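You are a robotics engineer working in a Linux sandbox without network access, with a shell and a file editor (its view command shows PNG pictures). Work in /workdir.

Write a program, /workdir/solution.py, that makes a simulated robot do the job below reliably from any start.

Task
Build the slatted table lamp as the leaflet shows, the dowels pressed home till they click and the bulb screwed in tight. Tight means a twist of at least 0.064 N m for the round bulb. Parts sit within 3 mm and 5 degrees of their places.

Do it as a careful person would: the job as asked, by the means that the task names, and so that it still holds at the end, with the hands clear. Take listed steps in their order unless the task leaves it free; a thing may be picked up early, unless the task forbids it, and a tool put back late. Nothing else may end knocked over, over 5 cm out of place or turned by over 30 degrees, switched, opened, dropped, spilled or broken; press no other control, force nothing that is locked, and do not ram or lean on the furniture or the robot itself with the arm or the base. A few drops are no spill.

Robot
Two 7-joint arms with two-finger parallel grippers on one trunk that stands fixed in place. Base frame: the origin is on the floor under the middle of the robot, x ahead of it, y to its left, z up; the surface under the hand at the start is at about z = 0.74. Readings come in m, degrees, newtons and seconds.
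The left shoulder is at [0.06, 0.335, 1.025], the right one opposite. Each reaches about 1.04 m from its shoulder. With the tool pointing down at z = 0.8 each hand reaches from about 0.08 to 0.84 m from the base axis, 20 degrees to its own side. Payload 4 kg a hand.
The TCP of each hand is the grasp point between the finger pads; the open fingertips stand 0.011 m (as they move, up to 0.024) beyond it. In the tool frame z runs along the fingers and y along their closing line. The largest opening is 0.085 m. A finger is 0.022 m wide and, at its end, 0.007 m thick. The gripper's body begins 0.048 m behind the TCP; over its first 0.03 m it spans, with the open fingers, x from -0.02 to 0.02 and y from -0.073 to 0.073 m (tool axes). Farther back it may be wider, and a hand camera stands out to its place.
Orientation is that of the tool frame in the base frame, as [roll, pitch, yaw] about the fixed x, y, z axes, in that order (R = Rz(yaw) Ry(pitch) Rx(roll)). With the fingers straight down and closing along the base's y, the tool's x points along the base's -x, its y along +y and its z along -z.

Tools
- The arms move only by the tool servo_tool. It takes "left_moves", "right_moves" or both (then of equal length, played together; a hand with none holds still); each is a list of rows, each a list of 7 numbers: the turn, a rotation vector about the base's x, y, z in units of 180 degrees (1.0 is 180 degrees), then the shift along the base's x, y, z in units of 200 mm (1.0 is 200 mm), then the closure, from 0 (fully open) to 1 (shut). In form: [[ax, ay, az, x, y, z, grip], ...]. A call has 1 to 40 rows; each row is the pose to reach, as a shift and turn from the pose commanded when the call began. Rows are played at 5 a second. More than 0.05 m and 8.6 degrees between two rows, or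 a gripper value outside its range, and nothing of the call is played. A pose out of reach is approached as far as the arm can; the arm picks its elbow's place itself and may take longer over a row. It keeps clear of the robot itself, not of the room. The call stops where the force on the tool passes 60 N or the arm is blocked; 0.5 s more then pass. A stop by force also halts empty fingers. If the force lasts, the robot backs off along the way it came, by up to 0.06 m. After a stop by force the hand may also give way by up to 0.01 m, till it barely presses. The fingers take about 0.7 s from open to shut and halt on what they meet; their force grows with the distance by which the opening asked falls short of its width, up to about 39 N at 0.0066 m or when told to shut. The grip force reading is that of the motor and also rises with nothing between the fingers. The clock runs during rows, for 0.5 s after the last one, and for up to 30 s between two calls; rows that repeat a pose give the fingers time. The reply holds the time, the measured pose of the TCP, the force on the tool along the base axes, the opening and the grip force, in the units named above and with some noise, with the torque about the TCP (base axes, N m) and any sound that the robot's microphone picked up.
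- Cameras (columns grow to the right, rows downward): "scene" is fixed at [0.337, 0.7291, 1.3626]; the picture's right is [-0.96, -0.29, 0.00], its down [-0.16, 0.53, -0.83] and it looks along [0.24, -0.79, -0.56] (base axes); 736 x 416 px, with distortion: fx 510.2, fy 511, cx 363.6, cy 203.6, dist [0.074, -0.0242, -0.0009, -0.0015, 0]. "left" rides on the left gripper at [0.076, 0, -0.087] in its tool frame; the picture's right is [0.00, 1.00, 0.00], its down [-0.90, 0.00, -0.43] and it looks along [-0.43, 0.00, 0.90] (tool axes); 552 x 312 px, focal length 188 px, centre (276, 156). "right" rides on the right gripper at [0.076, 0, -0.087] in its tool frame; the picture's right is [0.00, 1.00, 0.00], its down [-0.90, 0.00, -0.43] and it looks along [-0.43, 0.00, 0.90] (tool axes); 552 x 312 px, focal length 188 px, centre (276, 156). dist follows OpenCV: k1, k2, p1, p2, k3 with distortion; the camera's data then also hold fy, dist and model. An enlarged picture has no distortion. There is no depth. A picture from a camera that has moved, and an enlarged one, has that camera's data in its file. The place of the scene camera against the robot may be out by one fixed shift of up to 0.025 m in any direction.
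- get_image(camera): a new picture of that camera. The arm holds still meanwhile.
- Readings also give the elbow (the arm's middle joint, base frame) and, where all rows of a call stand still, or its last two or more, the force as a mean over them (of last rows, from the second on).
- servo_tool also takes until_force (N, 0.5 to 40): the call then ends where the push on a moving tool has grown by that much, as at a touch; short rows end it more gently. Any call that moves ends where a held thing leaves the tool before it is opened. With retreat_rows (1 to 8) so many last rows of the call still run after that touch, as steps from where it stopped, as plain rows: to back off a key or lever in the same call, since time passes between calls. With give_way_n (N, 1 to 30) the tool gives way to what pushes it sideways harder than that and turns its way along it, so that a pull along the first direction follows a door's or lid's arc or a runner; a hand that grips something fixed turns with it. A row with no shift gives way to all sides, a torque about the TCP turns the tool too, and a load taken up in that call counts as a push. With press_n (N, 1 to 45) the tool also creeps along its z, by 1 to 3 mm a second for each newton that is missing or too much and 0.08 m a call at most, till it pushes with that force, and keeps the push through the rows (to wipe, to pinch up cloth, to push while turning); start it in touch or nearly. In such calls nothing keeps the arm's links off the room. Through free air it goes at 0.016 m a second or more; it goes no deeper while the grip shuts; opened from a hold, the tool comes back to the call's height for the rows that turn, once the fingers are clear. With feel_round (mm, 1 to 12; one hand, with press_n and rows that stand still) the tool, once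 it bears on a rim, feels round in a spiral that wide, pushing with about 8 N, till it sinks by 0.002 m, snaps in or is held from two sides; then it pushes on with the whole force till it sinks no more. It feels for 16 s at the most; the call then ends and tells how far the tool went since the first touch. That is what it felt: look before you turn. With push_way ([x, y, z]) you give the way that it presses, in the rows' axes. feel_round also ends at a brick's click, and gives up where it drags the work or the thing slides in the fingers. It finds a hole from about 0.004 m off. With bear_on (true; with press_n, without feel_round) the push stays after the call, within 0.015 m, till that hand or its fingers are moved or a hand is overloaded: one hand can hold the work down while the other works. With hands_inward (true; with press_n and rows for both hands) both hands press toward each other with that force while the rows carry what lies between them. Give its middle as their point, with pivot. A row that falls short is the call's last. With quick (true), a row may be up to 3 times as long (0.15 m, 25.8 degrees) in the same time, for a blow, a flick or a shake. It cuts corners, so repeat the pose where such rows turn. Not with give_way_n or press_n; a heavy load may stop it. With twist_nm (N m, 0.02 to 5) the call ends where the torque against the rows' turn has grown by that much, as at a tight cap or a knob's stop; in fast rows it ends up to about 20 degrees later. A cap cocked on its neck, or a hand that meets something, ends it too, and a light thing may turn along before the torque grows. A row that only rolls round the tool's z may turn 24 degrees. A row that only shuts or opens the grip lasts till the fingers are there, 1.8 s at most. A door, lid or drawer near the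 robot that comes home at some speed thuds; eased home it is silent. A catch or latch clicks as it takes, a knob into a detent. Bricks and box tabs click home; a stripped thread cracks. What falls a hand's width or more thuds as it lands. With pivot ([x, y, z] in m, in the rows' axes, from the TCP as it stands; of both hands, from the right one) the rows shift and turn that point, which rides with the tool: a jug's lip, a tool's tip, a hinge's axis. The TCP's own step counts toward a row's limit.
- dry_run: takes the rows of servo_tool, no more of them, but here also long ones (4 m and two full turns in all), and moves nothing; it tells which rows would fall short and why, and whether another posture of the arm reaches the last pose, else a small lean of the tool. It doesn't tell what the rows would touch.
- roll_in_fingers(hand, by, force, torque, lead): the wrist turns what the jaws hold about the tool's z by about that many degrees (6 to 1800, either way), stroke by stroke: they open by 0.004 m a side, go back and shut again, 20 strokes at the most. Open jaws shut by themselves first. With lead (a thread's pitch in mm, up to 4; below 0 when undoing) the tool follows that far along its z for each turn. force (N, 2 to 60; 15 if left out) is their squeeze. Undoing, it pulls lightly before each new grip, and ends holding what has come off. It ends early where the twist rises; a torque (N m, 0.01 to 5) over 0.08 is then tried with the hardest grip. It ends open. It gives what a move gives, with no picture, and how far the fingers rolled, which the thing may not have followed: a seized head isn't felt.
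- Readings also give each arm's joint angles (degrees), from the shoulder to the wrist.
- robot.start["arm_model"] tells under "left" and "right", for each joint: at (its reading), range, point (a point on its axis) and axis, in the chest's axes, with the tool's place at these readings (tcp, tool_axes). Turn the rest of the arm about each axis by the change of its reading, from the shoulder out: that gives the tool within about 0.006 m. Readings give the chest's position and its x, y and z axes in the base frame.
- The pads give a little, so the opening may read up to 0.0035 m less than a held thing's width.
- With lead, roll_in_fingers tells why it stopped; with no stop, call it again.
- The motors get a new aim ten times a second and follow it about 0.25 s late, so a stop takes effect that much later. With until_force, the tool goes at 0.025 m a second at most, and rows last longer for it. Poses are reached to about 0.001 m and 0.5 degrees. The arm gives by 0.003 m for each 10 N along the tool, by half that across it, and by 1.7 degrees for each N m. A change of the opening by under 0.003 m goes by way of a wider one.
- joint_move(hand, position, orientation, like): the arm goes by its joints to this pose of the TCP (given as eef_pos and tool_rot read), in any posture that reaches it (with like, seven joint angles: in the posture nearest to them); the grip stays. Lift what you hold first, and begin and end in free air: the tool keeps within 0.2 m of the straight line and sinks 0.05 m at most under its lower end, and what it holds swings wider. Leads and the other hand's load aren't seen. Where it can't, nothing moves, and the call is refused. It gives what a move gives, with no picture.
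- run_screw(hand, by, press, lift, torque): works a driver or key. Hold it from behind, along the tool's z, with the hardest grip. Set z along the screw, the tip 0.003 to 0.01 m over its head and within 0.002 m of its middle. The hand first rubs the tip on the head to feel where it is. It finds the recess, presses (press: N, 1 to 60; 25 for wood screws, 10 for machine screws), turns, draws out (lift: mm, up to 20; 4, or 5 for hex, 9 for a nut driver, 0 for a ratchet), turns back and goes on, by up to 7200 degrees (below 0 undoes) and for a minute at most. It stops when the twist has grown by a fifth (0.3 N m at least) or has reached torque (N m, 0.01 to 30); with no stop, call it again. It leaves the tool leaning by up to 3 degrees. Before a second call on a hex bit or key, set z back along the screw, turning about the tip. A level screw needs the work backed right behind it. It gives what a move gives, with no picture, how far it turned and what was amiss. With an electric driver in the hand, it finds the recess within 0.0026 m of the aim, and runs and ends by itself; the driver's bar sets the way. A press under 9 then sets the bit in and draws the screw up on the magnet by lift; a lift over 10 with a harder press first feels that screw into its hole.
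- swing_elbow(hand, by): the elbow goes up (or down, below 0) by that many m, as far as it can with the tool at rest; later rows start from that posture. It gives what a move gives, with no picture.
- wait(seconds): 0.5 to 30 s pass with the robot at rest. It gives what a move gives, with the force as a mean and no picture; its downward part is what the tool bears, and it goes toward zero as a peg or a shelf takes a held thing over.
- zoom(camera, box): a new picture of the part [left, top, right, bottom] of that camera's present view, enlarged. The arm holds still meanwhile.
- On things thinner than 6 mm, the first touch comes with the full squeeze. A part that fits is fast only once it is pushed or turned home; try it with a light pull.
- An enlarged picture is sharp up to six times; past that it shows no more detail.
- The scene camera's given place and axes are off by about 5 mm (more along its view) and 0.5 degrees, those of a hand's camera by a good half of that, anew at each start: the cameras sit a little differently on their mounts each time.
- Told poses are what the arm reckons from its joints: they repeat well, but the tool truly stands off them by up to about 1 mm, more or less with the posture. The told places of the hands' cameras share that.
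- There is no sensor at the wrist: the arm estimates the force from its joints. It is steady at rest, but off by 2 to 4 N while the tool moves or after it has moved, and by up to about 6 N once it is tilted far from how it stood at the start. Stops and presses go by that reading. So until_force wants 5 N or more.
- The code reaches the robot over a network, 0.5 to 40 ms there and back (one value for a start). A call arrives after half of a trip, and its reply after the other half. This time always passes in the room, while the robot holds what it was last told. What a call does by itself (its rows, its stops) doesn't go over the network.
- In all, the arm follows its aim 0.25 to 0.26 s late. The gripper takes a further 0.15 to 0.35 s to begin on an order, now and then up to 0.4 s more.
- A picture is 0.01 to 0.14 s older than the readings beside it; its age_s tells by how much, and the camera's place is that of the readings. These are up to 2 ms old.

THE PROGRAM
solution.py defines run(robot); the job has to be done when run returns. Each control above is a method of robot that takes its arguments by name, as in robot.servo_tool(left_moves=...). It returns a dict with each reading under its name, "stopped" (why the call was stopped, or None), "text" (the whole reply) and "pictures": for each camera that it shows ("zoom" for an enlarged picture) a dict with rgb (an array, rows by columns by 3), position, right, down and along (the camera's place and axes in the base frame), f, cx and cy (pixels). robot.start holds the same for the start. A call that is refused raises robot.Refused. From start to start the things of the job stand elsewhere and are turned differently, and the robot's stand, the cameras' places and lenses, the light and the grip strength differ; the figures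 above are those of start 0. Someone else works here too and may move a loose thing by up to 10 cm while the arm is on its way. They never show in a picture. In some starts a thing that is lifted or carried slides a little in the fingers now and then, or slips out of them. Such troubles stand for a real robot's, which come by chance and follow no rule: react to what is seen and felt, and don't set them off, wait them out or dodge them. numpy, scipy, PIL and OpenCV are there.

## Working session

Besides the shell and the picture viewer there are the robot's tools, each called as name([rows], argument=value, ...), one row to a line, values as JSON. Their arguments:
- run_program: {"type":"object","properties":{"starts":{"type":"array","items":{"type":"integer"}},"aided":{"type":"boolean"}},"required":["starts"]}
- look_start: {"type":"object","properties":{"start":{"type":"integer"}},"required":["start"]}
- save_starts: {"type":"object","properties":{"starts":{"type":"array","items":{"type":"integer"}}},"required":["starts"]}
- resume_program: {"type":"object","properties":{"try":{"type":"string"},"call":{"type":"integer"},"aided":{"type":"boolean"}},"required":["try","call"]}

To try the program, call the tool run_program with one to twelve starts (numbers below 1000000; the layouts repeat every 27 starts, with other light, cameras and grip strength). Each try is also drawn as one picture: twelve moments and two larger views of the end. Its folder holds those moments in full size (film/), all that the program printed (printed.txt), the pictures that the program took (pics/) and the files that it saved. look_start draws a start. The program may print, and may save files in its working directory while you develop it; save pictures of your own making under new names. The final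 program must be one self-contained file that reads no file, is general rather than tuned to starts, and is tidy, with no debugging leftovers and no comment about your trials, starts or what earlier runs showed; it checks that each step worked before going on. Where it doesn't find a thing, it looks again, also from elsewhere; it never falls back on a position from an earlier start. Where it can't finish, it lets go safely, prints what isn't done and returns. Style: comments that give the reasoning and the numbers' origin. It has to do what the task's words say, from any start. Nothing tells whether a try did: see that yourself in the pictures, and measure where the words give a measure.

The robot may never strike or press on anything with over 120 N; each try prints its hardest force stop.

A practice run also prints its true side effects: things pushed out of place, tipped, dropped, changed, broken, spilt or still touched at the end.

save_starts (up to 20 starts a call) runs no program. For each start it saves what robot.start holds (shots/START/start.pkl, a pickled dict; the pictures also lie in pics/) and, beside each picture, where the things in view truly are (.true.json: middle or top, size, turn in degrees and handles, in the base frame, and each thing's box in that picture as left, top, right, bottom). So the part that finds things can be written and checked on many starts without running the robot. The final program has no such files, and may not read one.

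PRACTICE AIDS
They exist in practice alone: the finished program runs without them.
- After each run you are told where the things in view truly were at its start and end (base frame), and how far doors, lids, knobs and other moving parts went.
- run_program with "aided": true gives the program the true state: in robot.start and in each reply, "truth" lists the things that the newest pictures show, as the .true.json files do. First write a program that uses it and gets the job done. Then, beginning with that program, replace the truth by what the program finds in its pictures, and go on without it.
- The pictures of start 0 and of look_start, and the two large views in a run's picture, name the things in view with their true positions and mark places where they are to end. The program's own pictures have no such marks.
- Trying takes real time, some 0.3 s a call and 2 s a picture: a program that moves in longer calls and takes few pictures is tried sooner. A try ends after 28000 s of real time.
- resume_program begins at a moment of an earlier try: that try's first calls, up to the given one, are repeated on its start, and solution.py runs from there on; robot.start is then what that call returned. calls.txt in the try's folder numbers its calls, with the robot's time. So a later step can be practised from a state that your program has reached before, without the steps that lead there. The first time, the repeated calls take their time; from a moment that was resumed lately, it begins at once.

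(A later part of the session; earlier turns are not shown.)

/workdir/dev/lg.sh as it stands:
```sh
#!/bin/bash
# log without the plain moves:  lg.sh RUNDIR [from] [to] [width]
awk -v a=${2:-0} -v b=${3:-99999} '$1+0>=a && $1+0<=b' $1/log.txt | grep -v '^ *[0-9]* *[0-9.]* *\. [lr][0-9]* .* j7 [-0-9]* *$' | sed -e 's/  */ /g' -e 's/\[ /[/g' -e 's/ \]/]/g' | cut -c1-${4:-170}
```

run_program(starts=[0,1,6,10], aided=true)

```text
start 0: the program ran to its end; ended at 922 s after 416 calls; force stops 0; side effects: none; picture: runs/010_start0/film.png
truly, at the start (base frame, m): lamp base middle [0.7, -0.104, 0.768], turned 177.0 degrees; tube shade middle [0.639, 0.061, 0.792], turned 121.0 degrees; long slat middle [0.372, 0.142, 0.751], turned -164.0 degrees; long slat middle [0.561, 0.246, 0.751], turned -60.0 degrees; short slat middle [0.348, -0.256, 0.751], turned 94.0 degrees; short slat middle [0.549, -0.208, 0.751], turned -91.0 degrees; long slat middle [0.405, -0.028, 0.751], turned -40.0 degrees; long slat middle [0.683, 0.197, 0.751], turned 103.0 degrees; short slat middle [0.473, -0.238, 0.751], turned 114.0 degrees; short slat middle [0.42, -0.38, 0.751], turned 166.0 degrees; lamp frame middle [0.721, -0.312, 0.749], turned 91.0 degrees; beech dowel middle [0.77, 0.33, 0.811], turned 180.0 degrees; beech dowel middle [0.77, 0.29, 0.811], turned 180.0 degrees; beech dowel middle [0.77, 0.25, 0.811], turned 180.0 degrees; beech dowel middle [0.77, 0.21, 0.811], turned 180.0 degrees; round bulb middle [0.731, 0.05, 0.776], turned -82.0 degrees
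truly, at the end (base frame, m): lamp base middle [0.483, 0.004, 0.768], turned 133.0 degrees; tube shade middle [0.639, 0.061, 0.792], turned 121.0 degrees; long slat middle [0.372, 0.142, 0.751], turned -164.0 degrees; long slat middle [0.561, 0.246, 0.751], turned -60.0 degrees; short slat middle [0.348, -0.256, 0.751], turned 94.0 degrees; short slat middle [0.549, -0.208, 0.751], turned -91.0 degrees; long slat middle [0.381, 0.361, 0.751], turned -30.0 degrees; long slat middle [0.683, 0.197, 0.751], turned 103.0 degrees; short slat middle [0.473, -0.238, 0.751], turned 114.0 degrees; short slat middle [0.42, -0.38, 0.751], turned 166.0 degrees; lamp frame middle [0.721, -0.312, 0.749], turned 91.0 degrees; beech dowel middle [0.404, 0.02, 0.815], turned 89.0 degrees; beech dowel middle [0.471, 0.083, 0.815], turned 89.0 degrees; beech dowel middle [0.495, -0.076, 0.815], turned 88.0 degrees; beech dowel middle [0.562, -0.013, 0.815], turned 104.0 degrees; round bulb middle [0.483, 0.004, 0.811], turned 24.0 degrees
Trying again: the long slat is not where it was.
Trying again: the place for the base is taken.
Stopped, because a step kept failing. Not fitted: bulb, tube shade, long slat, long slat, short slat, short slat, long slat, long slat, short slat, short slat, frame.
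calls 416 pics 91 t 922 real 890 cpu 18

start 1: the program ran to its end; ended at 486 s after 267 calls; force stops 0; side effects: none; picture: runs/010_start1/film.png
truly, at the start (base frame, m): lamp base middle [0.573, -0.072, 0.768], turned -6.0 degrees; tube shade middle [0.766, -0.157, 0.792], turned -164.0 degrees; long slat middle [0.577, 0.037, 0.751], turned -3.0 degrees; long slat middle [0.585, 0.177, 0.751], turned -93.0 degrees; short slat middle [0.362, -0.222, 0.751], turned 93.0 degrees; short slat middle [0.515, -0.355, 0.751], turned -30.0 degrees; long slat middle [0.67, 0.179, 0.751], turned -90.0 degrees; long slat middle [0.332, 0.118, 0.751], turned -123.0 degrees; short slat middle [0.537, -0.534, 0.751], turned 28.0 degrees; short slat middle [0.498, -0.204, 0.751], turned -6.0 degrees; lamp frame middle [0.733, -0.451, 0.749], turned -97.0 degrees; beech dowel middle [0.77, 0.23, 0.811], turned -180.0 degrees; beech dowel middle [0.77, 0.19, 0.811], turned -180.0 degrees; beech dowel middle [0.77, 0.15, 0.811], turned -180.0 degrees; beech dowel middle [0.77, 0.11, 0.811], turned -180.0 degrees; round bulb middle [0.741, 0.284, 0.776], turned 172.0 degrees
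truly, at the end (base frame, m): lamp base middle [0.5, -0.02, 0.768], turned 1.0 degrees; tube shade middle [0.766, -0.157, 0.792], turned -164.0 degrees; long slat middle [0.461, 0.339, 0.751], turned 0.0 degrees; long slat middle [0.585, 0.177, 0.751], turned -93.0 degrees; short slat middle [0.362, -0.222, 0.751], turned 93.0 degrees; short slat middle [0.515, -0.355, 0.751], turned -30.0 degrees; long slat middle [0.67, 0.179, 0.751], turned -90.0 degrees; long slat middle [0.332, 0.118, 0.751], turned -123.0 degrees; short slat middle [0.537, -0.534, 0.751], turned 28.0 degrees; short slat middle [0.498, -0.204, 0.751], turned -6.0 degrees; lamp frame middle [0.733, -0.451, 0.749], turned -97.0 degrees; beech dowel middle [0.451, -0.118, 0.762], turned -151.0 degrees; beech dowel middle [0.434, 0.025, 0.815], turned 166.0 degrees; beech dowel middle [0.567, -0.065, 0.815], turned 166.0 degrees; beech dowel middle [0.566, 0.027, 0.815], turned 151.0 degrees; round bulb middle [0.741, 0.284, 0.776], turned 172.0 degrees
Trying again: the dowel lies otherwise than planned for.
Trying again: the dowel lies otherwise than planned for.
Stopped, because there is no way to grip the dowel. Not fitted: dowel, bulb, tube shade, long slat, long slat, short slat, short slat, long slat, long slat, short slat, short slat, frame.
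calls 267 pics 70 t 486 real 434 cpu 16

start 6: the program ran to its end; ended at 1094 s after 602 calls; force stops 0; side effects: none; picture: runs/010_start6/film.png
truly, at the start (base frame, m): lamp base middle [0.6, -0.1, 0.768], turned -90.0 degrees; tube shade middle [0.734, -0.09, 0.792], turned 124.0 degrees; long slat middle [0.476, 0.195, 0.751], turned -60.0 degrees; long slat middle [0.695, 0.099, 0.751], turned 88.0 degrees; short slat middle [0.401, -0.181, 0.751], turned 154.0 degrees; short slat middle [0.695, -0.345, 0.751], turned -7.0 degrees; long slat middle [0.422, -0.044, 0.751], turned -74.0 degrees; long slat middle [0.66, 0.281, 0.751], turned -103.0 degrees; short slat middle [0.415, -0.307, 0.751], turned -108.0 degrees; short slat middle [0.605, -0.526, 0.751], turned 152.0 degrees; lamp frame middle [0.873, -0.419, 0.749], turned -52.0 degrees; beech dowel middle [0.77, 0.28, 0.811], turned 180.0 degrees; beech dowel middle [0.77, 0.24, 0.811], turned 180.0 degrees; beech dowel middle [0.77, 0.2, 0.811], turned 180.0 degrees; beech dowel middle [0.77, 0.16, 0.811], turned 180.0 degrees; round bulb middle [0.594, 0.079, 0.776], turned -141.0 degrees
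truly, at the end (base frame, m): lamp base middle [0.48, -0.02, 0.768], turned -90.0 degrees; tube shade middle [0.734, -0.09, 0.792], turned 124.0 degrees; long slat middle [0.476, 0.195, 0.751], turned -60.0 degrees; short slat middle [0.401, -0.181, 0.751], turned 154.0 degrees; short slat middle [0.695, -0.345, 0.751], turned -7.0 degrees; long slat middle [0.421, 0.4, 0.751], turned -30.0 degrees; short slat middle [0.415, -0.307, 0.751], turned -108.0 degrees; short slat middle [0.605, -0.526, 0.751], turned 152.0 degrees; lamp frame middle [0.873, -0.419, 0.749], turned -52.0 degrees; beech dowel middle [0.435, -0.087, 0.815], turned 135.0 degrees; beech dowel middle [0.526, -0.087, 0.815], turned 134.0 degrees; beech dowel middle [0.58, -0.219, 0.745], turned 120.0 degrees; beech dowel middle [0.811, 0.145, 0.807], turned -131.0 degrees; round bulb middle [0.594, 0.079, 0.776], turned -141.0 degrees
Trying again: the dowel is not seen in the hand as it was gripped.
Trying again: the dowel is not seen in the hand as it was gripped.
Trying again: something has been moved.
Trying again: the fingers missed the dowel.
Trying again: something has been moved.
Stopped, because a step kept failing. Not fitted: dowel, dowel, bulb, tube shade, long slat, long slat, short slat, short slat, long slat, long slat, short slat, short slat, frame.
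calls 602 pics 147 t 1094 real 1065 cpu 28

start 10: the program ran to its end; ended at 909 s after 411 calls; force stops 0; side effects: none; picture: runs/010_start10/film.png
truly, at the start (base frame, m): lamp base middle [0.712, 0.026, 0.768], turned 2.0 degrees; tube shade middle [0.47, 0.17, 0.792], turned -98.0 degrees; long slat middle [0.41, 0.32, 0.751], turned -79.0 degrees; long slat middle [0.558, 0.225, 0.751], turned -72.0 degrees; short slat middle [0.505, -0.144, 0.751], turned -82.0 degrees; short slat middle [0.419, 0.04, 0.751], turned -89.0 degrees; long slat middle [0.653, 0.231, 0.751], turned -94.0 degrees; long slat middle [0.72, 0.268, 0.751], turned 88.0 degrees; short slat middle [0.54, -0.395, 0.751], turned -158.0 degrees; short slat middle [0.62, -0.103, 0.751], turned -169.0 degrees; lamp frame middle [0.729, -0.324, 0.749], turned -109.0 degrees; beech dowel middle [0.77, 0.33, 0.811], turned 180.0 degrees; beech dowel middle [0.77, 0.29, 0.811], turned 180.0 degrees; beech dowel middle [0.77, 0.25, 0.811], turned 180.0 degrees; beech dowel middle [0.77, 0.21, 0.811], turned 180.0 degrees; round bulb middle [0.686, -0.184, 0.776], turned 92.0 degrees
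truly, at the end (base frame, m): lamp base middle [0.439, 0.041, 0.768], turned -10.0 degrees; tube shade middle [0.47, 0.17, 0.792], turned -98.0 degrees; long slat middle [0.41, 0.32, 0.751], turned -79.0 degrees; long slat middle [0.558, 0.225, 0.751], turned -72.0 degrees; short slat middle [0.505, -0.144, 0.751], turned -82.0 degrees; short slat middle [0.379, -0.178, 0.751], turned -119.0 degrees; long slat middle [0.653, 0.231, 0.751], turned -94.0 degrees; long slat middle [0.72, 0.268, 0.751], turned 88.0 degrees; short slat middle [0.54, -0.395, 0.751], turned -158.0 degrees; short slat middle [0.62, -0.103, 0.751], turned -169.0 degrees; lamp frame middle [0.729, -0.324, 0.749], turned -109.0 degrees; beech dowel middle [0.512, 0.075, 0.815], turned 139.0 degrees; beech dowel middle [0.497, -0.016, 0.815], turned 126.0 degrees; beech dowel middle [0.382, 0.097, 0.815], turned 125.0 degrees; beech dowel middle [0.367, 0.006, 0.815], turned 125.0 degrees; round bulb middle [0.439, 0.041, 0.811], turned -64.0 degrees
Trying again: the short slat slipped out of the fingers.
Trying again: the dowel is not seen in the hand as it was gripped.
Stopped, because a step kept failing. Not fitted: bulb, tube shade, long slat, long slat, short slat, short slat, long slat, long slat, short slat, short slat, frame.
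calls 411 pics 88 t 909 real 888 cpu 18
```

```bash
cd /workdir; bash dev/lg.sh runs/010_start0 0 400 | grep -v 'u6 ' | awk 'NR<48' ; echo ...; bash dev/lg.sh runs/010_start0 0 999 420 | sed -n '/STEP 4/,$p' | head -42
```

```text
 0 0.0 > survey
 10 27.6 DISC 1 wanted 1 pics 0.3s:
 10 27.6 DISC 1 wanted 1 pics 0.5s: base[703 -103 768]
 18 48.9 CAL left share 0.89 [1.2 0.8 3.7] [-0.16, 0.09, 0.03] err [-0.5 -0.2 0.] yaw 0.1 tilt 0.0/0
 28 71.4 DISC 1 wanted 1 pics 0.4s:
 28 71.4 DISC 1 wanted 1 pics 0.5s: base[701 -111 768]
 36 92.8 CAL right share 0.90 [0.7 0.7 -6.] [-0.07, -0.06, -0.01] err [-0.7 -0.6 -0.] yaw 0.0 tilt 0.0/0
 36 92.8 DISC 17 wanted 8 pics 5.7s: base[700 -104 768] rack[770 240 753] frame[721 -312 749] tube shade[640 61 792] long slat[373 142 751] long slat[683 197 751] long sl
 36 92.8 > choose_site
 36 92.8 < choose_site [480. 0. 740.]y0 cpu 0.5
 36 92.8 > relocate long slat[406. -27. 751.]
 36 92.8 > pick left long slat at [405.9 -27.1 751.] grip [-42. 0. 28.2] lean 0/0 yaw -40/-30 spare 14
 41 111.3 FIT measure long slat share 0.97 n 117 moved [-1.2 -0.8 0.] [0. 0. 0.] err [-0.4 0.1 0.] yaw -0.1 tilt 0.0/0
 41 111.3 FIT measure long slat share 0.52 n 113 moved [-0.6 -0. 0.] [0. 0. -0.] err [0.3 0.8 1.] yaw -0.2 tilt 90.0/0
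 43 116.1 FIT measure long slat share 0.14 n 115 moved [13.9 13.2 0.] [0. 0. 0.] err [-60.5 18.3 0.] yaw -1.1 tilt 0.0/0
 43 116.1 FIT measure long slat share 0.17 n 95 moved [14.3 12.3 0.] [0. 0. 1.] err [-60.1 17.4 1.] yaw -0.1 tilt 90.0/0
 43 116.1 > lose long slat[419. -15. 751.]
 43 116.1 !! Trouble the long slat is not where it was
 43 116.1 > recover
 45 119.4 > pick right base at [700.1 -103.8 768.] grip [0. -0. 59.8] lean 0/0 yaw 45/48 spare 14
 48 129.5 DISC 1 wanted 1 pics 0.5s: long slat[479 -33 751]
 50 131.7 FIT measure base share 0.90 n 215 moved [-0.8 -0.5 0.] [0. 0. -0.] err [-0.7 -0.3 0.] yaw 0.0 tilt 0.0/0
 52 135.3 FIT measure base share 0.90 n 202 moved [0.1 -0.1 0.] [0. 0. -0.] err [-0.6 -0.3 0.] yaw 0.0 tilt 0.0/0
 58 144.8 > put_down [480. 0. 740.]y180
 63 151.1 FIT measure_load base share 0.92 n 161 moved [0.2 -0.1 -1.4] [-0.2 0.2 1.9] err [-0.6 -0.3 -0.1] yaw -0.1 tilt 0.2/0
 63 151.1 !! Trouble the place for the base is taken
 63 151.1 > recover
 63 151.1 > put_down [699.4 -104.3 740.]y177
 67 155.5 FIT measure_load base share 0.78 n 162 moved [-0.1 -0.2 -0.1] [-0.1 -0.1 0.2] err [0. -0.4 -0.9] yaw 0.2 tilt 0.4/0
 72 168.7 > release
 76 174.5 > relocate long slat[479. -33. 751.]
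 76 174.5 > pick left long slat at [478.9 -32.7 751.] grip [-42. 0. 28.2] lean 0/0 yaw -39/-30 spare 14
 81 186.0 FIT measure long slat share 0.97 n 117 moved [-1. -0.7 0.] [0. 0. -0.1] err [-1.1 -0.4 0.] yaw -0.5 tilt 0.0/0
 81 186.0 FIT measure long slat share 0.48 n 114 moved [-0.3 -0. 0.] [0. 0. -0.1] err [-0.4 0.3 1.] yaw -0.5 tilt 90.0/0
 83 191.4 FIT measure long slat share 0.94 n 115 moved [0.1 -0.2 0.] [0. 0. 0.] err [-1. -0.6 0.] yaw -0.5 tilt 0.0/0
 83 191.4 FIT measure long slat share 0.51 n 95 moved [0.7 0.3 0.] [0. 0. 0.] err [-0.4 -0.1 1.] yaw -0.5 tilt 90.0/0
 89 200.9 > put_down [380. 360. 740.]y150
 93 207.1 FIT measure_load long slat share 0.90 n 62 moved [-0.4 0. -1.] [0.5 0.5 -0.3] err [-0.6 -0.6 0.1] yaw 0.0 tilt 1.0/1
 95 216.8 > release
 97 219.8 > pick right base at [699.4 -104.3 768.] grip [-0. 0. 59.8] lean 0/0 yaw 45/48 spare 14
 103 230.8 FIT measure base share 0.90 n 221 moved [0.5 0.8 0.] [0. 0. -0.1] err [-1.1 -0.5 0.] yaw -0.1 tilt 0.0/0
 108 238.0 FIT measure base share 0.91 n 201 moved [0. -0.1 0.] [0. 0. -0.] err [-1.1 -0.7 0.] yaw -0.1 tilt 0.0/0
 114 248.2 > put_down [480. 0. 740.]y180
 119 254.6 FIT measure_load base share 0.91 n 159 moved [0.3 -0.2 -1.3] [0.3 -0.1 2.2] err [-0.6 -0.7 -0.3] yaw -0.2 tilt 0.4/0
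 121 264.2 > release
 123 267.2 ===== STEP 0 dowel
 123 267.2 > bring dowel
...
 235 458.1 ===== STEP 4 bulb
 235 458.1 > bring bulb
 235 458.1 > pick left bulb at [731.3 50. 776.] grip [-1.7 1. 58.9] lean 10/10 yaw -30/-60 spare 14
 239 463.6 FIT measure bulb share 1.00 n 26 moved [-1.3 -0.9 0.] [0. 0. 0.] err [-0.9 -0.9 -0.] tilt 0.0/0
 240 467.8 . l18u6 [721. 54.7 848.2] [180. -10. -30.] F [0.5 -0.4 0.7] w54.3 j7 3 
 241 467.8 FIT measure bulb share 0.94 n 34 moved [0.1 -0. 0.] [0. 0. 0.] err [-0.8 -0.9 -0.] tilt 0.0/0
 242 470.9 . l13u6 [728.3 49.8 798.5] [-180. -10. -30.] F [0. -1.2 -0.5] w54.3 j7 2 
 247 477.4 > insert bulb [0. 0. 28.]y150 0.0000
 251 483.9 FIT measure_load bulb share 0.88 n 42 moved [-0.4 -0.1 0.1] [0.3 -0.3 0.] err [-0.2 -0.7 0.2] tilt 0.3/0
 251 483.9 FIT measure_lamp base share 0.90 n 314 moved [0. -1.4 0.] [0. 0. 0.4] err [0.4 -1.7 -0.] yaw 0.3 tilt 0.0/0
 252 488.9 . l22u6 [480. 1.8 859.7] [180. -10. -60.] F [1.6 -2.6 -0.1] w39.5 j7 10 
 253 488.9 FIT measure_load bulb share 0.88 n 40 moved [0.4 -0.7 1.] [-0.1 0.1 0.1] err [-0.1 -0.8 0.9] tilt 0.1/0
 253 488.9 FIT measure_lamp base share 0.88 n 320 moved [0. -0. 0.] [0. 0. 0.] err [0.5 -1.7 -0.] yaw 0.4 tilt 0.0/0
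 255 492.7 . l10u12 [479.4 1.6 844.8] [180. -10. -60.] F [0.3 -2.2 0.5] w39.5 j7 10 
 256 494.1 . l9u12 [479. 2. 842.6] [180. -10. -60.] F [-0.5 -0.9 0.6] w39.5 j7 10 STOP in row 
 256 494.1 > release
 258 497.1 > lose bulb[480. -1. 821.]
 258 497.1 > inspect bulb
 261 500.3 FIT measure_lamp base share 0.88 n 403 moved [0. 0.8 0.] [0. 0. -0.3] err [0.5 -0.9 -0.] yaw 0.1 tilt 0.0/0
 261 500.3 FIT inspect bulb share 0.93 n 30 moved [-0.2 -0.2 25.5] [0. -0.3 -0.3] err [0.3 -1. 0.5] tilt 0.3/0
 261 500.3 < inspect 0.0255 cpu 0.1
 261 500.3 > screw_in 0.0255
 264 503.0 FIT measure_lamp base share 0.90 n 436 moved [-0.1 -0.3 0.] [0. 0. 0.1] err [0.4 -1.2 -0.] yaw 0.1 tilt 0.0/0
 265 507.4 . l19u6 [481.2 -0.3 841.9] [180. 0. -59.] F [-0.4 -1.1 1.9] w54.3 j7 8 
 269 584.4 . l0 [479.7 0.5 834.9] [-179. 0. -175.] F [0.5 -3.2 0.1] w57.2 j7 110 STOP the twist at the wrist rose to the torque asked for
 269 584.4 TEXT ['fingers rolled: 862.0', 'strokes: 7', 'stopped: the twist at the wrist rose to the torque asked for']
 271 587.0 > inspect bulb
 274 589.8 FIT measure_lamp base share 0.90 n 335 moved [-1.2 0.6 0.] [0. 0. -0.] err [-0.7 -0.6 -0.] yaw 0.1 tilt 0.0/0
 274 589.8 FIT inspect bulb share 0.86 n 28 moved [-0.3 0.1 17.2] [-0.1 -0.2 0.1] err [-1. -0.5 1.2] tilt 0.2/0
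 274 589.8 < inspect 0.0172 cpu 0.1
 274 589.8 > screw_in 0.0172
 277 596.9 FIT measure_lamp base share 0.88 n 427 moved [1. -0.4 0.] [0. 0. 0.] err [0.3 -1. -0.] yaw 0.1 tilt 0.0/0
 278 601.5 . l20u6 [479.5 0.8 834.3] [180. -0. -59.] F [0.3 -0.4 -0.7] w54.3 j7 11 
 280 614.9 . l0 [480.4 -0.3 833.5] [180. 0. -63.] F [0.5 -1.1 0.] w57.2 j7 14 STOP the twist at the wrist rose to the torque asked for
 280 614.9 TEXT ['fingers rolled: 2.0', 'strokes: 2', 'stopped: the twist at the wrist rose to the torque asked for']
 282 617.5 > inspect bulb
 285 620.3 FIT measure_lamp base share 0.81 n 413 moved [0.3 0.1 0.] [0. 0. -3.3] err [0.5 -0.9 -0.] yaw -0.2 tilt 0.0/0
 285 620.3 FIT inspect bulb share 0.90 n 30 moved [-0.1 -0.2 17.3] [0.1 -0.2 -0.3] err [0.5 -1.1 1.3] tilt 0.2/0
 285 620.3 < inspect 0.0173 cpu 0.1
 285 620.3 > screw_in 0.0173
 288 622.8 FIT measure_lamp base share 0.92 n 390 moved [0. -0.7 0.] [0. 0. 0.] err [0.5 -1.6 -0.] yaw -0.2 tilt 0.0/0
 289 627.4 . l20u6 [481. -0.7 833.3] [180. 0. -58.] F [0.8 -0.9 -0.7] w54.3 j7 10 
```

```bash
cd /workdir; bash dev/lg.sh runs/010_start1 0 999 160 | sed -n '/STEP 0/,/STEP 1/p' | cut -c1-150; echo ....;  bash dev/lg.sh runs/010_start1 0 999 160 | sed -n '/STEP 3/,$p'
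```

```text
 98 218.6 ===== STEP 0 dowel
 98 218.6 > bring dowel
 98 218.6 > pick left dowel at [770.4 111.2 811.] grip [0.6 2.2 123.9] lean 10/10 yaw -15/-45 spare 14
 104 231.9 FIT measure dowel share 0.98 n 55 moved [-0.5 -0.5 0.] [0. 0. 0.] err [-0.1 0.8 -0.] tilt 0.0/0
 105 234.9 . l12u6 [759.4 112.8 919.4] [-180. -10. -15.] F [0.1 0.4 0.7] w23.9 j7 -5 
 109 238.3 FIT measure dowel share 1.00 n 54 moved [0.1 -0. 0.] [0. 0. 0.] err [0. 0.8 -0.] tilt 0.0/0
 110 241.4 . l12u6 [768.2 111.1 870.2] [180. -10. -15.] F [-1. 0.8 0.3] w23.9 j7 -5 
 112 244.4 > insert dowel [-65. -45. 10.]y-120 0.0000
 116 251.3 FIT measure_load dowel share 1.00 n 40 moved [-0.1 0.2 0.2] [0.2 0.2 0.] err [0.1 0.8 0.4] tilt 0.4/0
 116 251.3 FIT measure_lamp base share 0.90 n 236 moved [0.3 1. 0.] [0. 0. 1.2] err [0.3 1. 0.] yaw 0.2 tilt 0.0/0
 117 257.5 . l28u6 [563.1 28.2 895.] [180. -10. -44.] F [0. 0.4 2.3] w9.9 j7 6 
 118 257.5 FIT measure_load dowel share 0.88 n 40 moved [0.6 -0.3 -0.8] [-0.6 -0.7 0.] err [0.4 0.2 -0.5] tilt 0.9/0
 118 257.5 FIT measure_lamp base share 0.71 n 190 moved [0.3 0.1 0.] [0. 0. 0.] err [0.7 1.1 0.] yaw 0.2 tilt 0.0/0
 121 262.3 . l10u12 [563.9 28. 890.1] [180. -10. -44.] F [-0.7 0.4 2.3] w9.9 j7 6 STOP in row 
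 123 264.8 . l3u6 [562.9 28.7 895.1] [180. -10. -44.] F [0.1 1. 0.9] w9.9 j7 6 
 124 264.8 FIT measure_load dowel share 0.63 n 41 moved [0.2 -0.3 -0.3] [-0.1 -0.6 0.] err [1.7 -0.2 -0.7] tilt 0.7/2
 124 264.8 FIT measure_lamp base share 0.72 n 191 moved [-0.2 0. 0.] [0. 0. 0.] err [0.5 1.1 0.] yaw 0.2 tilt 0.0/0
 126 268.3 . l9u12 [564.4 27.8 890.] [180. -9. -44.] F [-0.8 1.1 12.1] w9.9 j7 6 
 126 268.3 off [1.2 -1.2 8.1] [0.2 -0.2 -0.]
 127 269.7 off [-0.5 1.4 -7.7] [-0. 0.3 0.1]
 128 271.0 . l4u6 [563.4 28.9 895.9] [180. -9. -44.] F [-0.4 0.2 1.1] w9.9 j7 6 
 129 271.0 FIT measure_load dowel share 0.78 n 41 moved [0.8 -0.3 -0.9] [-0.4 -0.9 0.] err [3.5 -1.8 -1.8] tilt 1.0/3
 129 271.0 FIT measure_lamp base share 0.72 n 191 moved [0. -0. 0.] [0. 0. 0.] err [0.5 1. 0.] yaw 0.2 tilt 0.0/0
 132 275.9 . l10u12 [566. 27.6 890.] [179. -8. -44.] F [-0.5 1. 10.4] w9.9 j7 6 
 132 275.9 off [1.1 -1.2 7.2] [0.1 -0.2 0.]
 133 277.3 off [-1.1 1.1 -7.2] [0.1 0.1 -0.]
 134 278.6 . l4u6 [563.9 29.3 896.8] [179. -8. -44.] F [0. 0.1 0.8] w9.9 j7 6 
 135 278.6 FIT measure_load dowel share 0.67 n 43 moved [0.6 -0.6 -1.2] [-0.6 -0.8 0.] err [4.7 -2.5 -2.2] tilt 0.9/5
 135 278.6 FIT measure_lamp base share 0.73 n 192 moved [-0. -0. 0.] [0. 0. -0.] err [0.4 1. 0.] yaw 0.2 tilt 0.0/0
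 139 284.7 . l10u12 [562.8 27.7 889.7] [179. -7. -44.] F [-1.5 0.6 8.7] w9.9 j7 6 
 139 284.7 off [0.7 -1. 5.6] [0. -0.1 0.]
 140 286.0 off [-0.7 1. -5.4] [0. -0. 0.1]
 141 287.4 . l4u6 [563.4 28.6 898.] [179. -7. -44.] F [-0.6 -0.6 1.2] w9.9 j7 6 
 142 287.4 FIT measure_load dowel share 0.58 n 45 moved [-1.8 1.9 1.1] [1.8 2.4 0.] err [2.1 -0.7 -2.] tilt 3.4/7
 142 287.4 FIT measure_load dowel share 1.00 n 45 moved [-4.1 3.8 2.4] [3.8 5.4 0.] err [-0.2 1.2 -0.6] tilt 7.0/7
 142 287.4 FIT measure_lamp base share 0.74 n 211 moved [0.1 0.2 0.] [0. 0. -0.] err [0.5 1.2 0.] yaw 0.2 tilt 0.0/0
 147 294.8 . l9u12 [562.7 29.9 884.] [-180. -14. -44.] F [0.5 -0.1 3.5] w9.9 j7 6 
 147 294.8 off [0.5 -0.8 2.3] [0.1 -0.1 0.1]
 147 294.8 > press [562.7 29.9 874.7]y-44
 148 297.5 . l11u20 [563.5 29.6 873.7] [-180. -14. -44.] F [-1. 1.9 15.8] w9.9 j7 5 heard: snap
 148 297.5 off [0.8 -0.3 7.] [-0.1 -0.1 -0.]
 148 297.5 > release
 150 301.0 off [-1.1 0.8 -8.6] [0.1 0.3 -0.]
 150 301.0 > lose dowel[566. 28. 814.]
 150 301.0 > inspect dowel
 153 304.1 FIT measure_lamp base share 0.86 n 229 moved [-0.1 -0.4 0.] [0. 0. -0.] err [0.4 0.9 0.] yaw 0.2 tilt 0.0/0
 153 304.1 FIT inspect dowel share 0.98 n 56 moved [0.5 1. -0.8] [0.6 0.1 -0.] err [-1. 1.2 -0.8] tilt 0.6/0
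 153 304.1 < inspect -0.0008 cpu 0.1
 153 304.1 ===== STEP 1 dowel
....
 211 398.4 ===== STEP 3 dowel
 211 398.4 > bring dowel
 211 398.4 > pick left dowel at [765.9 223.2 811.] grip [0.6 2.2 123.9] lean 10/10 yaw -15/-59 spare 14
 215 404.1 FIT measure dowel share 1.00 n 55 moved [4. 7.3 0.] [0. 0. 0.] err [-0.2 0.5 -0.] tilt 0.0/0
 215 404.1 !! Trouble the dowel lies otherwise than planned for
 215 404.1 > recover
 216 405.5 > bring dowel
 216 405.5 > pick left dowel at [769.8 230.5 811.] grip [0.6 2.2 123.9] lean 10/10 yaw -15/-59 spare 14
 220 408.1 FIT measure dowel share 0.98 n 55 moved [-0.2 0.2 0.] [0. 0. 0.] err [-0.4 0.8 -0.] tilt 0.0/0
 221 411.1 . l12u6 [759.8 233.4 919.1] [-180. -10. -15.] F [0.5 -0.4 0.] w24.4 j7 5 
 225 414.6 FIT measure dowel share 1.00 n 54 moved [0.2 -0.2 0.] [0. 0. 0.] err [-0.2 0.5 -0.] tilt 0.0/0
 226 417.8 . l13u6 [767.4 231.2 869.5] [-180. -10. -15.] F [0. 0.9 -0.1] w24.4 j7 5 
 228 421.1 > insert dowel [65. 45. 10.]y-135 0.0000
 232 429.1 FIT measure_load dowel share 1.00 n 40 moved [-0. 0.3 0.1] [0.2 0.1 0.] err [0.7 0.4 -0.1] tilt 0.3/0
 232 429.1 FIT measure_lamp base share 0.74 n 321 moved [-0.1 -0.5 0.] [0. 0. -0.1] err [0.4 1. 0.] yaw -0.0 tilt 0.0/0
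 233 435.4 . l28u6 [435.3 -63. 894.5] [180. -10. -59.] F [-0.2 0.4 0.7] w9.9 j7 2 
 234 435.4 FIT measure_load dowel share 0.90 n 40 moved [0.2 -1. -0.6] [-1.2 -0.3 -0.] err [0.6 -0.7 -0.9] tilt 1.0/0
 234 435.4 FIT measure_lamp base share 0.72 n 307 moved [-0. 0. 0.] [0. 0. -0.1] err [0.4 1.1 0.] yaw -0.1 tilt 0.0/0
 238 441.4 . l10u12 [435.2 -65.5 889.8] [-179. -9. -59.] F [-0.6 0.8 2.4] w9.9 j7 1 STOP in row 
 240 443.9 . l3u6 [435.5 -63.5 895.5] [-179. -9. -59.] F [-1. 0.8 0.5] w9.9 j7 2 
 241 443.9 FIT measure_load dowel share 0.72 n 40 moved [0.1 -0.5 -0.9] [-0.8 0.2 -0.] err [0.9 -1.6 -1.9] tilt 0.7/3
 241 443.9 FIT measure_lamp base share 0.76 n 307 moved [0.3 0.2 0.] [0. 0. 0.] err [0.7 1.2 0.] yaw -0.1 tilt 0.0/0
 245 450.0 . l10u12 [436. -65.8 889.6] [-179. -9. -60.] F [-0.4 0.4 2.] w9.9 j7 1 STOP in row 
 247 452.5 . l3u6 [434.4 -63.6 897.1] [-179. -9. -60.] F [0.4 -0.4 0.] w9.9 j7 1 
 248 452.5 FIT measure_load dowel share 0.79 n 42 moved [-0.1 -0.8 -1.6] [-0.9 0. -0.] err [1.9 -3.9 -2.9] tilt 1.1/5
 248 452.5 FIT measure_lamp base share 0.80 n 308 moved [-0.3 0.1 0.] [0. 0. -0.] err [0.4 1.3 0.] yaw -0.1 tilt 0.0/0
 253 459.9 . l10u12 [437.5 -65.1 889.2] [-178. -8. -59.] F [-0.6 0.9 10.9] w9.9 j7 0 
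 253 459.9 off [1.2 -1.5 5.2] [-0.3 -0.4 0.3]
 254 461.2 off [-0.9 1. -5.6] [0. 0.1 -0.]
 255 462.6 . l4u6 [434.3 -63.3 897.7] [-179. -8. -60.] F [1. 0.7 0.2] w9.9 j7 1 
 256 462.6 FIT measure_load dowel share 0.64 n 45 moved [0.5 -1.1 -0.9] [-1.3 -0.6 -0.] err [1.9 -4.6 -4.3] tilt 1.4/7
 256 462.6 FIT measure_lamp base share 0.82 n 311 moved [0.1 -0.2 0.] [0. 0. -0.] err [0.4 1.1 0.] yaw -0.1 tilt 0.0/0
 258 466.6 . l10u12 [434.2 -64.4 889.] [-178. -6. -59.] F [0. 0.1 7.2] w9.9 j7 -0 
 258 466.6 off [0.8 -0.3 4.] [0.1 -0.2 0.4]
 258 466.6 > press [434.2 -64.4 878.]y-59
 259 469.3 . l12u20 [436.9 -70.3 887.7] [-178. -8. -59.] F [-0.6 0.7 2.6] w9.9 j7 -1 STOP in row 
 259 469.3 > release
 261 472.4 > lose dowel[439. -72. 825.]
 261 472.4 > inspect dowel
 263 473.9 FIT measure_lamp base share 0.80 n 322 moved [0.1 0.3 0.] [0. 0. 0.] err [0.5 1.4 0.] yaw -0.0 tilt 0.0/0
 263 473.9 FIT inspect dowel share 0.07 n 56 moved [-0.3 -0.4 -24.4] [0.2 0.1 0.] err [-15. 52.9 28.6] tilt 0.2/106
 263 473.9 > bring dowel
 265 477.6 DISC 1 wanted 1 pics 0.2s: dowel[459 -136 745]
 265 477.6 > relocate dowel[459. -136. 745.]
 265 477.6 > shove dowel[459. -136. 745.]
 265 477.6 !! Unfinished there is no way to grip the dowel
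 265 477.6 > recover
```

```bash
cd /workdir; bash dev/lg.sh runs/010_start6 0 999 150 | grep -v 'u6 \|FIT measure \|measure_lamp\|off ' | sed -n '/STEP 0/,$p' | awk 'NR<75'; echo; bash dev/lg.sh runs/010_start10 0 999 330 | grep -B7 -A12 'slipped' | cut -c1-330;  bash dev/lg.sh runs/010_start10 0 999 150 | grep -B12 -A3 'not seen'
```

```text
 81 190.5 ===== STEP 0 dowel
 81 190.5 > bring dowel
 81 190.5 > pick left dowel at [770.2 159.8 811.] grip [0.6 2.2 123.9] lean 10/10 yaw -15/-60 spare 14
 97 218.9 > insert dowel [-65. -45. 10.]y-45 0.0000
 101 226.3 FIT measure_load dowel share 1.00 n 42 moved [-0.1 -0.1 -0.6] [0. -0.1 0.] err [-1.2 0.2 -0.7] tilt 0.1/0
 103 232.5 FIT measure_load dowel share 1.00 n 43 moved [0.9 -1.2 -0.9] [-1.7 -0.9 0.] err [0.5 -0.7 -0.7] tilt 1.9/0
 108 239.9 . l10u12 [524.1 -86.6 890.] [-180. -8. -60.] F [-1.6 1. 10.5] w9.9 j7 12 
 111 242.6 FIT measure_load dowel share 0.74 n 43 moved [0.6 -1.3 -1.1] [-1.5 -0.9 0.] err [1.1 -3.4 -1.8] tilt 1.9/3
 113 246.6 . l10u12 [524.5 -85.4 889.9] [180. -6. -60.] F [-1.7 1.6 7.3] w9.9 j7 12 
 116 249.2 FIT measure_load dowel share 0.67 n 45 moved [1. -1.2 -0.8] [-1.5 -1.1 0.] err [2.4 -4. -2.5] tilt 1.7/5
 119 254.2 . l9u12 [526.3 -85.7 889.6] [180. -4. -60.] F [-1.8 1.6 6.3] w9.9 j7 12 
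 122 256.8 FIT measure_load dowel share 0.66 n 47 moved [1.2 -1.6 1.1] [-1.8 -1.5 -0.] err [3.7 -6. -1.9] tilt 2.2/8
 125 261.9 . l10u12 [524.4 -85.5 888.7] [179. -2. -60.] F [-2. 1.2 8.2] w9.9 j7 12 
 128 264.6 FIT measure_load dowel share 0.60 n 50 moved [0.6 -1.5 -2.1] [-1.5 -1.2 0.] err [4.4 -8.4 -4.7] tilt 2.0/11
 128 264.6 FIT measure_load dowel share 0.44 n 50 moved [-1.6 1.8 -0.9] [2.4 1.5 -0.] err [2.1 -5.1 -3.5] tilt 2.8/11
 128 264.6 !! Trouble the dowel is not seen in the hand as it was gripped
 128 264.6 > recover
 128 264.6 > put_down [769.4 159.3 746.]y90
 133 272.3 FIT measure_load dowel share 0.72 n 50 moved [-6.1 0.7 -0.9] [1.3 7.1 -0.] err [1.8 -0.7 -1.9] tilt 4.9/2
 138 284.4 !! Trouble the dowel did not come down to the table
 140 287.1 > lose dowel[770. 159. 827.]
 142 289.8 > inspect dowel
 144 293.6 FIT inspect dowel share 0.00 n 56 moved [0. 0. 15.5] [0. 0. 0.] err [-286.5 -230.8 23.5] tilt 0.0/45
 144 293.6 > bring dowel
 144 293.6 > pick left dowel at [770.3 199.7 811.] grip [0.6 2.2 123.9] lean 10/10 yaw -15/-60 spare 14
 146 297.6 DISC 1 wanted 1 pics 0.3s:
 157 313.3 > insert dowel [-65. -45. 10.]y-45 0.0000
 161 320.9 FIT measure_load dowel share 1.00 n 42 moved [-0.3 -0.4 -0.2] [-0.2 -0.2 0.] err [-0.5 0.5 -0.7] tilt 0.3/0
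 163 327.1 FIT measure_load dowel share 1.00 n 45 moved [0.8 -1. -0.9] [-1.4 -0.7 -0.] err [-0.5 -0.9 -1.8] tilt 1.9/0
 168 334.3 . l9u12 [524.5 -85.5 889.3] [-180. -8. -60.] F [-0.5 0.9 7.9] w9.9 j7 12 
 171 337.0 FIT measure_load dowel share 1.00 n 44 moved [-0.6 1. 7.] [1.2 0.5 0.] err [-0.7 0.1 5.4] tilt 1.6/3
 175 342.9 . l10u12 [524.5 -85.3 888.9] [180. -10. -60.] F [-2. 0. 1.4] w9.9 j7 13 STOP in row 
 178 345.5 FIT measure_load dowel share 0.80 n 41 moved [0.3 -0.3 -8.7] [-0.3 -0.5 0.] err [0.6 -1.8 -3.5] tilt 0.9/4
 183 352.9 . l9u12 [526.7 -84.1 889.] [180. -9. -60.] F [-2.1 2.8 5.8] w9.9 j7 13 
 186 355.6 FIT measure_load dowel share 0.70 n 44 moved [0.5 -1.1 -1.7] [-1.6 -0.2 -0.] err [1.2 -3.6 -4.9] tilt 1.4/6
 191 363.0 . l10u12 [523.5 -85.9 888.8] [-180. -8. -60.] F [-1.7 2. 4.1] w9.9 j7 12 
 191 363.0 > press [523.5 -85.9 878.5]y-60
 192 365.9 . l12u20 [525.9 -90.6 885.9] [-179. -9. -60.] F [0.6 -1.7 20.2] w9.9 j7 12 
 192 365.9 > release
 194 369.8 > lose dowel[528. -93. 822.]
 194 369.8 > inspect dowel
 197 372.7 FIT inspect dowel share 0.20 n 56 moved [0.4 -0.1 -10.8] [0.1 0.1 -0.] err [3.1 68.3 45.2] tilt 0.1/103
 197 372.7 > bring dowel
 197 372.7 > pick left dowel at [770.4 239.7 811.] grip [0.6 2.2 123.9] lean 10/10 yaw -15/-60 spare 14
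 199 377.0 DISC 2 wanted 1 pics 0.3s: dowel[507 -170 745]
 210 392.8 > insert dowel [-65. -45. 10.]y-45 0.0000
 214 400.6 FIT measure_load dowel share 1.00 n 42 moved [-0.2 -0.3 0.1] [-0.2 -0.1 0.] err [-0.5 -0. -0.3] tilt 0.2/0
 216 406.9 FIT measure_load dowel share 0.98 n 45 moved [0.3 -1.1 -1.] [-1.3 -0.6 0.] err [-0.2 -1.1 -1.4] tilt 1.7/0
 220 412.7 . l9u12 [524.9 -85.6 889.6] [-180. -8. -60.] F [-1.1 3.1 10.3] w9.9 j7 12 
 223 415.4 FIT measure_load dowel share 0.82 n 45 moved [0.6 -1.2 -0.8] [-1.5 -0.6 0.] err [0.6 -2.4 -1.1] tilt 1.8/2
 228 422.6 . l9u12 [524.8 -85.5 889.5] [-179. -7. -60.] F [-1.4 2.3 10.6] w9.9 j7 12 
 231 425.3 FIT measure_load dowel share 0.68 n 47 moved [0.7 -1.3 -1.9] [-1.5 -1. 0.] err [1.7 -4.3 -3.5] tilt 1.9/5
 233 429.1 . l9u12 [527.1 -84.4 889.2] [-179. -5. -60.] F [-1.7 1.5 6.3] w9.9 j7 12 
 236 431.8 FIT measure_load dowel share 0.48 n 50 moved [-1.2 1.5 1.4] [1.8 1.2 0.] err [0.3 -3.4 -3.1] tilt 2.6/8
 236 431.8 FIT measure_load dowel share 0.60 n 50 moved [0.9 -2.1 0.3] [-2.2 -1.7 0.] err [2.4 -7. -4.1] tilt 2.3/8
 236 431.8 !! Trouble the dowel is not seen in the hand as it was gripped
 236 431.8 > recover
 236 431.8 > put_down [769.3 239.5 746.]y90
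 240 439.7 DISC 1 wanted 1 pics 0.3s:
 241 439.7 FIT measure_load dowel share 0.45 n 51 moved [-0.2 0.1 0.5] [-0.2 0.3 -0.] err [4.4 -2.6 -2.9] tilt 6.7/1
 241 439.7 FIT measure_load dowel share 0.98 n 51 moved [-5.5 2.1 2.4] [2.1 6.6 0.] err [-0.9 -0.6 -1.1] tilt 1.0/1
 243 449.9 > release
 246 454.3 > inspect dowel
 248 458.4 FIT inspect dowel share 0.00 n 56 moved [0. 0. 14.9] [0. 0. 0.] err [2.3 68. 70.9] tilt 0.0/103
 248 458.4 > bring dowel
 248 458.4 > pick left dowel at [769.3 239.5 811.] grip [0.6 2.2 123.9] lean 10/10 yaw -15/-60 spare 14
 250 462.7 DISC 1 wanted 1 pics 0.3s:
 263 480.8 > insert dowel [-65. -45. 10.]y-45 0.0000
 267 488.6 FIT measure_load dowel share 1.00 n 42 moved [-0.4 -0.4 1.2] [-0.2 -0.1 0.] err [-0.8 -0.4 0.] tilt 0.3/0
 269 495.1 FIT measure_load dowel share 0.98 n 44 moved [0.3 0. -0.4] [-0.2 -0.2 0.] err [-0.7 0.5 -0.] tilt 0.2/0
 271 498.9 . l10u12 [524.7 -84.4 882.7] [180. -10. -60.] F [-1.3 2.4 4.] w9.9 j7 12 
 271 498.9 > press [524.7 -84.4 873.1]y-60
 272 501.6 . l11u20 [525.6 -85.5 872.9] [180. -10. -60.] F [-1.3 1.1 14.3] w9.9 j7 12 heard: snap
 272 501.6 > release

 40 109.4 FIT measure short slat share 0.58 n 103 moved [0.8 -0.4 0.] [0. 0. -0.] err [0.7 -0. 1.] yaw 0.1 tilt 90.0/0
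 41 114.2 . r21u6 [418.4 39.5 817.9] [180. 0. 91.] F [0.7 -0.2 1.7] w38.1 j7 23 
 42 114.2 FIT measure short slat share 0.91 n 100 moved [-0. -0.3 0.] [0. 0. 0.] err [-0.4 -0.4 0.] yaw 0.1 tilt 0.0/0
 42 114.2 FIT measure short slat share 0.59 n 82 moved [0.8 -0.2 0.] [0. 0. 0.1] err [0.4 -0.3 1.] yaw 0.1 tilt 90.0/0
 43 117.2 . r12u6 [418.3 39.9 769.] [180. 0. 91.] F [0.3 -0.5 1.6] w38.1 j7 21 
 46 121.6 > put_down [380. -180. 740.]y60
 48 126.4 . r11 [380.2 -179.7 928.] [-180. 0. 60.] F [-0.7 -0.2 -0.2] w0.0 j7 24 heard: thud
 48 126.4 !! Trouble the short slat slipped out of the fingers
 48 126.4 > recover
 49 127.1 . r34u6 [380.3 -179.6 928.2] [-180. 0. 60.] F [0. -0.9 0.9] w0.0 j7 24 STOP stopped in row 1 (right hand): the held thing left the tool; the commanded pose is now the measured one
 49 127.1 TEXT ["right joints allow a turn about the tool's z of: [220.0, -220.0]", 'stopped in row 1 (right hand): the held thing left the tool; the commanded pose is now the measured one']
 50 128.8 > lose short slat[380. -180. 911.]
 51 130.2 > pick left base at [711.9 26.3 768.] grip [-1.4 1.5 59.6] lean 10/10 yaw -45/-47 spare 8
 54 139.5 DISC 1 wanted 1 pics 0.4s: short slat[381 -178 751]
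 56 141.7 FIT measure base share 0.88 n 215 moved [-0.8 -0.5 0.] [0. 0. -0.] err [-0.9 -0.3 0.] yaw -0.2 tilt 0.0/0
 57 145.3 . l15u6 [703.7 33.5 849.2] [-180. -10. -45.] F [-1.3 0. 1.1] w42.3 j7 7 
 58 145.3 FIT measure base share 0.87 n 201 moved [-0.1 0. 0.] [0. 0. -0.] err [-1. -0.3 0.] yaw -0.2 tilt 0.0/0
 59 148.5 . l13u6 [709.5 27.6 799.2] [180. -10. -45.] F [0.4 0.6 1.3] w42.3 j7 7 
 63 153.7 > put_down [440. 40. 740.]y0
 68 160.3 FIT measure_load base share 0.90 n 155 moved [0.1 -0.8 -4.9] [-0. -0.1 -1.8] err [-0.9 -0.5 -0.2] yaw 0.5 tilt 0.3/0
 143 292.7 FIT measure_lamp base share 0.76 n 256 moved [-0.3 -1.2 0.] [0. 0. 0.] err [-0.3 -0.9 0.] yaw 0.2 tilt 0.0/0
 144 298.9 . l28u6 [504.7 -3.3 895.6] [-180. -10. -60.] F [-1.5 0.2 0.7] w10.1 j7 3 
 145 298.9 FIT measure_load dowel share 0.98 n 46 moved [0.4 -0.9 -0.7] [-1.1 -0.7 0.] err [-0.3 -1.6 -1.1] tilt 1.6/0
 145 298.9 FIT measure_lamp base share 0.79 n 204 moved [-0.2 1. 0.] [0. 0. -0.4] err [-0.5 0.1 0.] yaw -0.2 tilt 0.0/0
 149 304.8 . l10u12 [505.8 -5.3 889.4] [180. -9. -60.] F [-1.5 0.2 1.4] w10.1 j7 3 STOP in row 
 151 307.3 . l3u6 [504.7 -3.2 895.6] [180. -9. -60.] F [-1.7 0.5 1.] w10.1 j7 4 
 152 307.3 FIT measure_load dowel share 0.78 n 46 moved [0.6 -0.8 -0.9] [-1.1 -0.7 0.] err [1.4 -3.1 -2.1] tilt 1.4/3
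 152 307.3 FIT measure_lamp base share 0.78 n 205 moved [-0. 0.2 0.] [0. 0. -0.] err [-0.5 0.2 0.] yaw -0.2 tilt 0.0/0
 155 311.8 . l9u12 [506. -5.2 889.5] [180. -7. -60.] F [-1.3 -0.1 0.7] w10.1 j7 4 STOP in row 
 157 314.2 . l3u6 [504.7 -3.1 896.9] [180. -7. -60.] F [-0.7 -1. 0.2] w10.1 j7 4 
 158 314.2 FIT measure_load dowel share 0.60 n 47 moved [0.5 -1. -2.1] [-1.3 -0.5 -0.] err [1.3 -3.8 -3.9] tilt 1.6/5
 158 314.2 FIT measure_load dowel share 0.62 n 47 moved [0.5 -1. -2.1] [-1.2 -0.6 -0.] err [1.4 -3.8 -3.9] tilt 1.6/5
 158 314.2 !! Trouble the dowel is not seen in the hand as it was gripped
 158 314.2 > recover
 158 314.2 > put_down [769.6 289.2 746.]y90
 163 321.9 FIT measure_load dowel share 1.00 n 47 moved [-4.4 0.9 1.] [1.3 5.2 0.] err [-0.3 -1.2 -0.5] tilt 1.3/1
```

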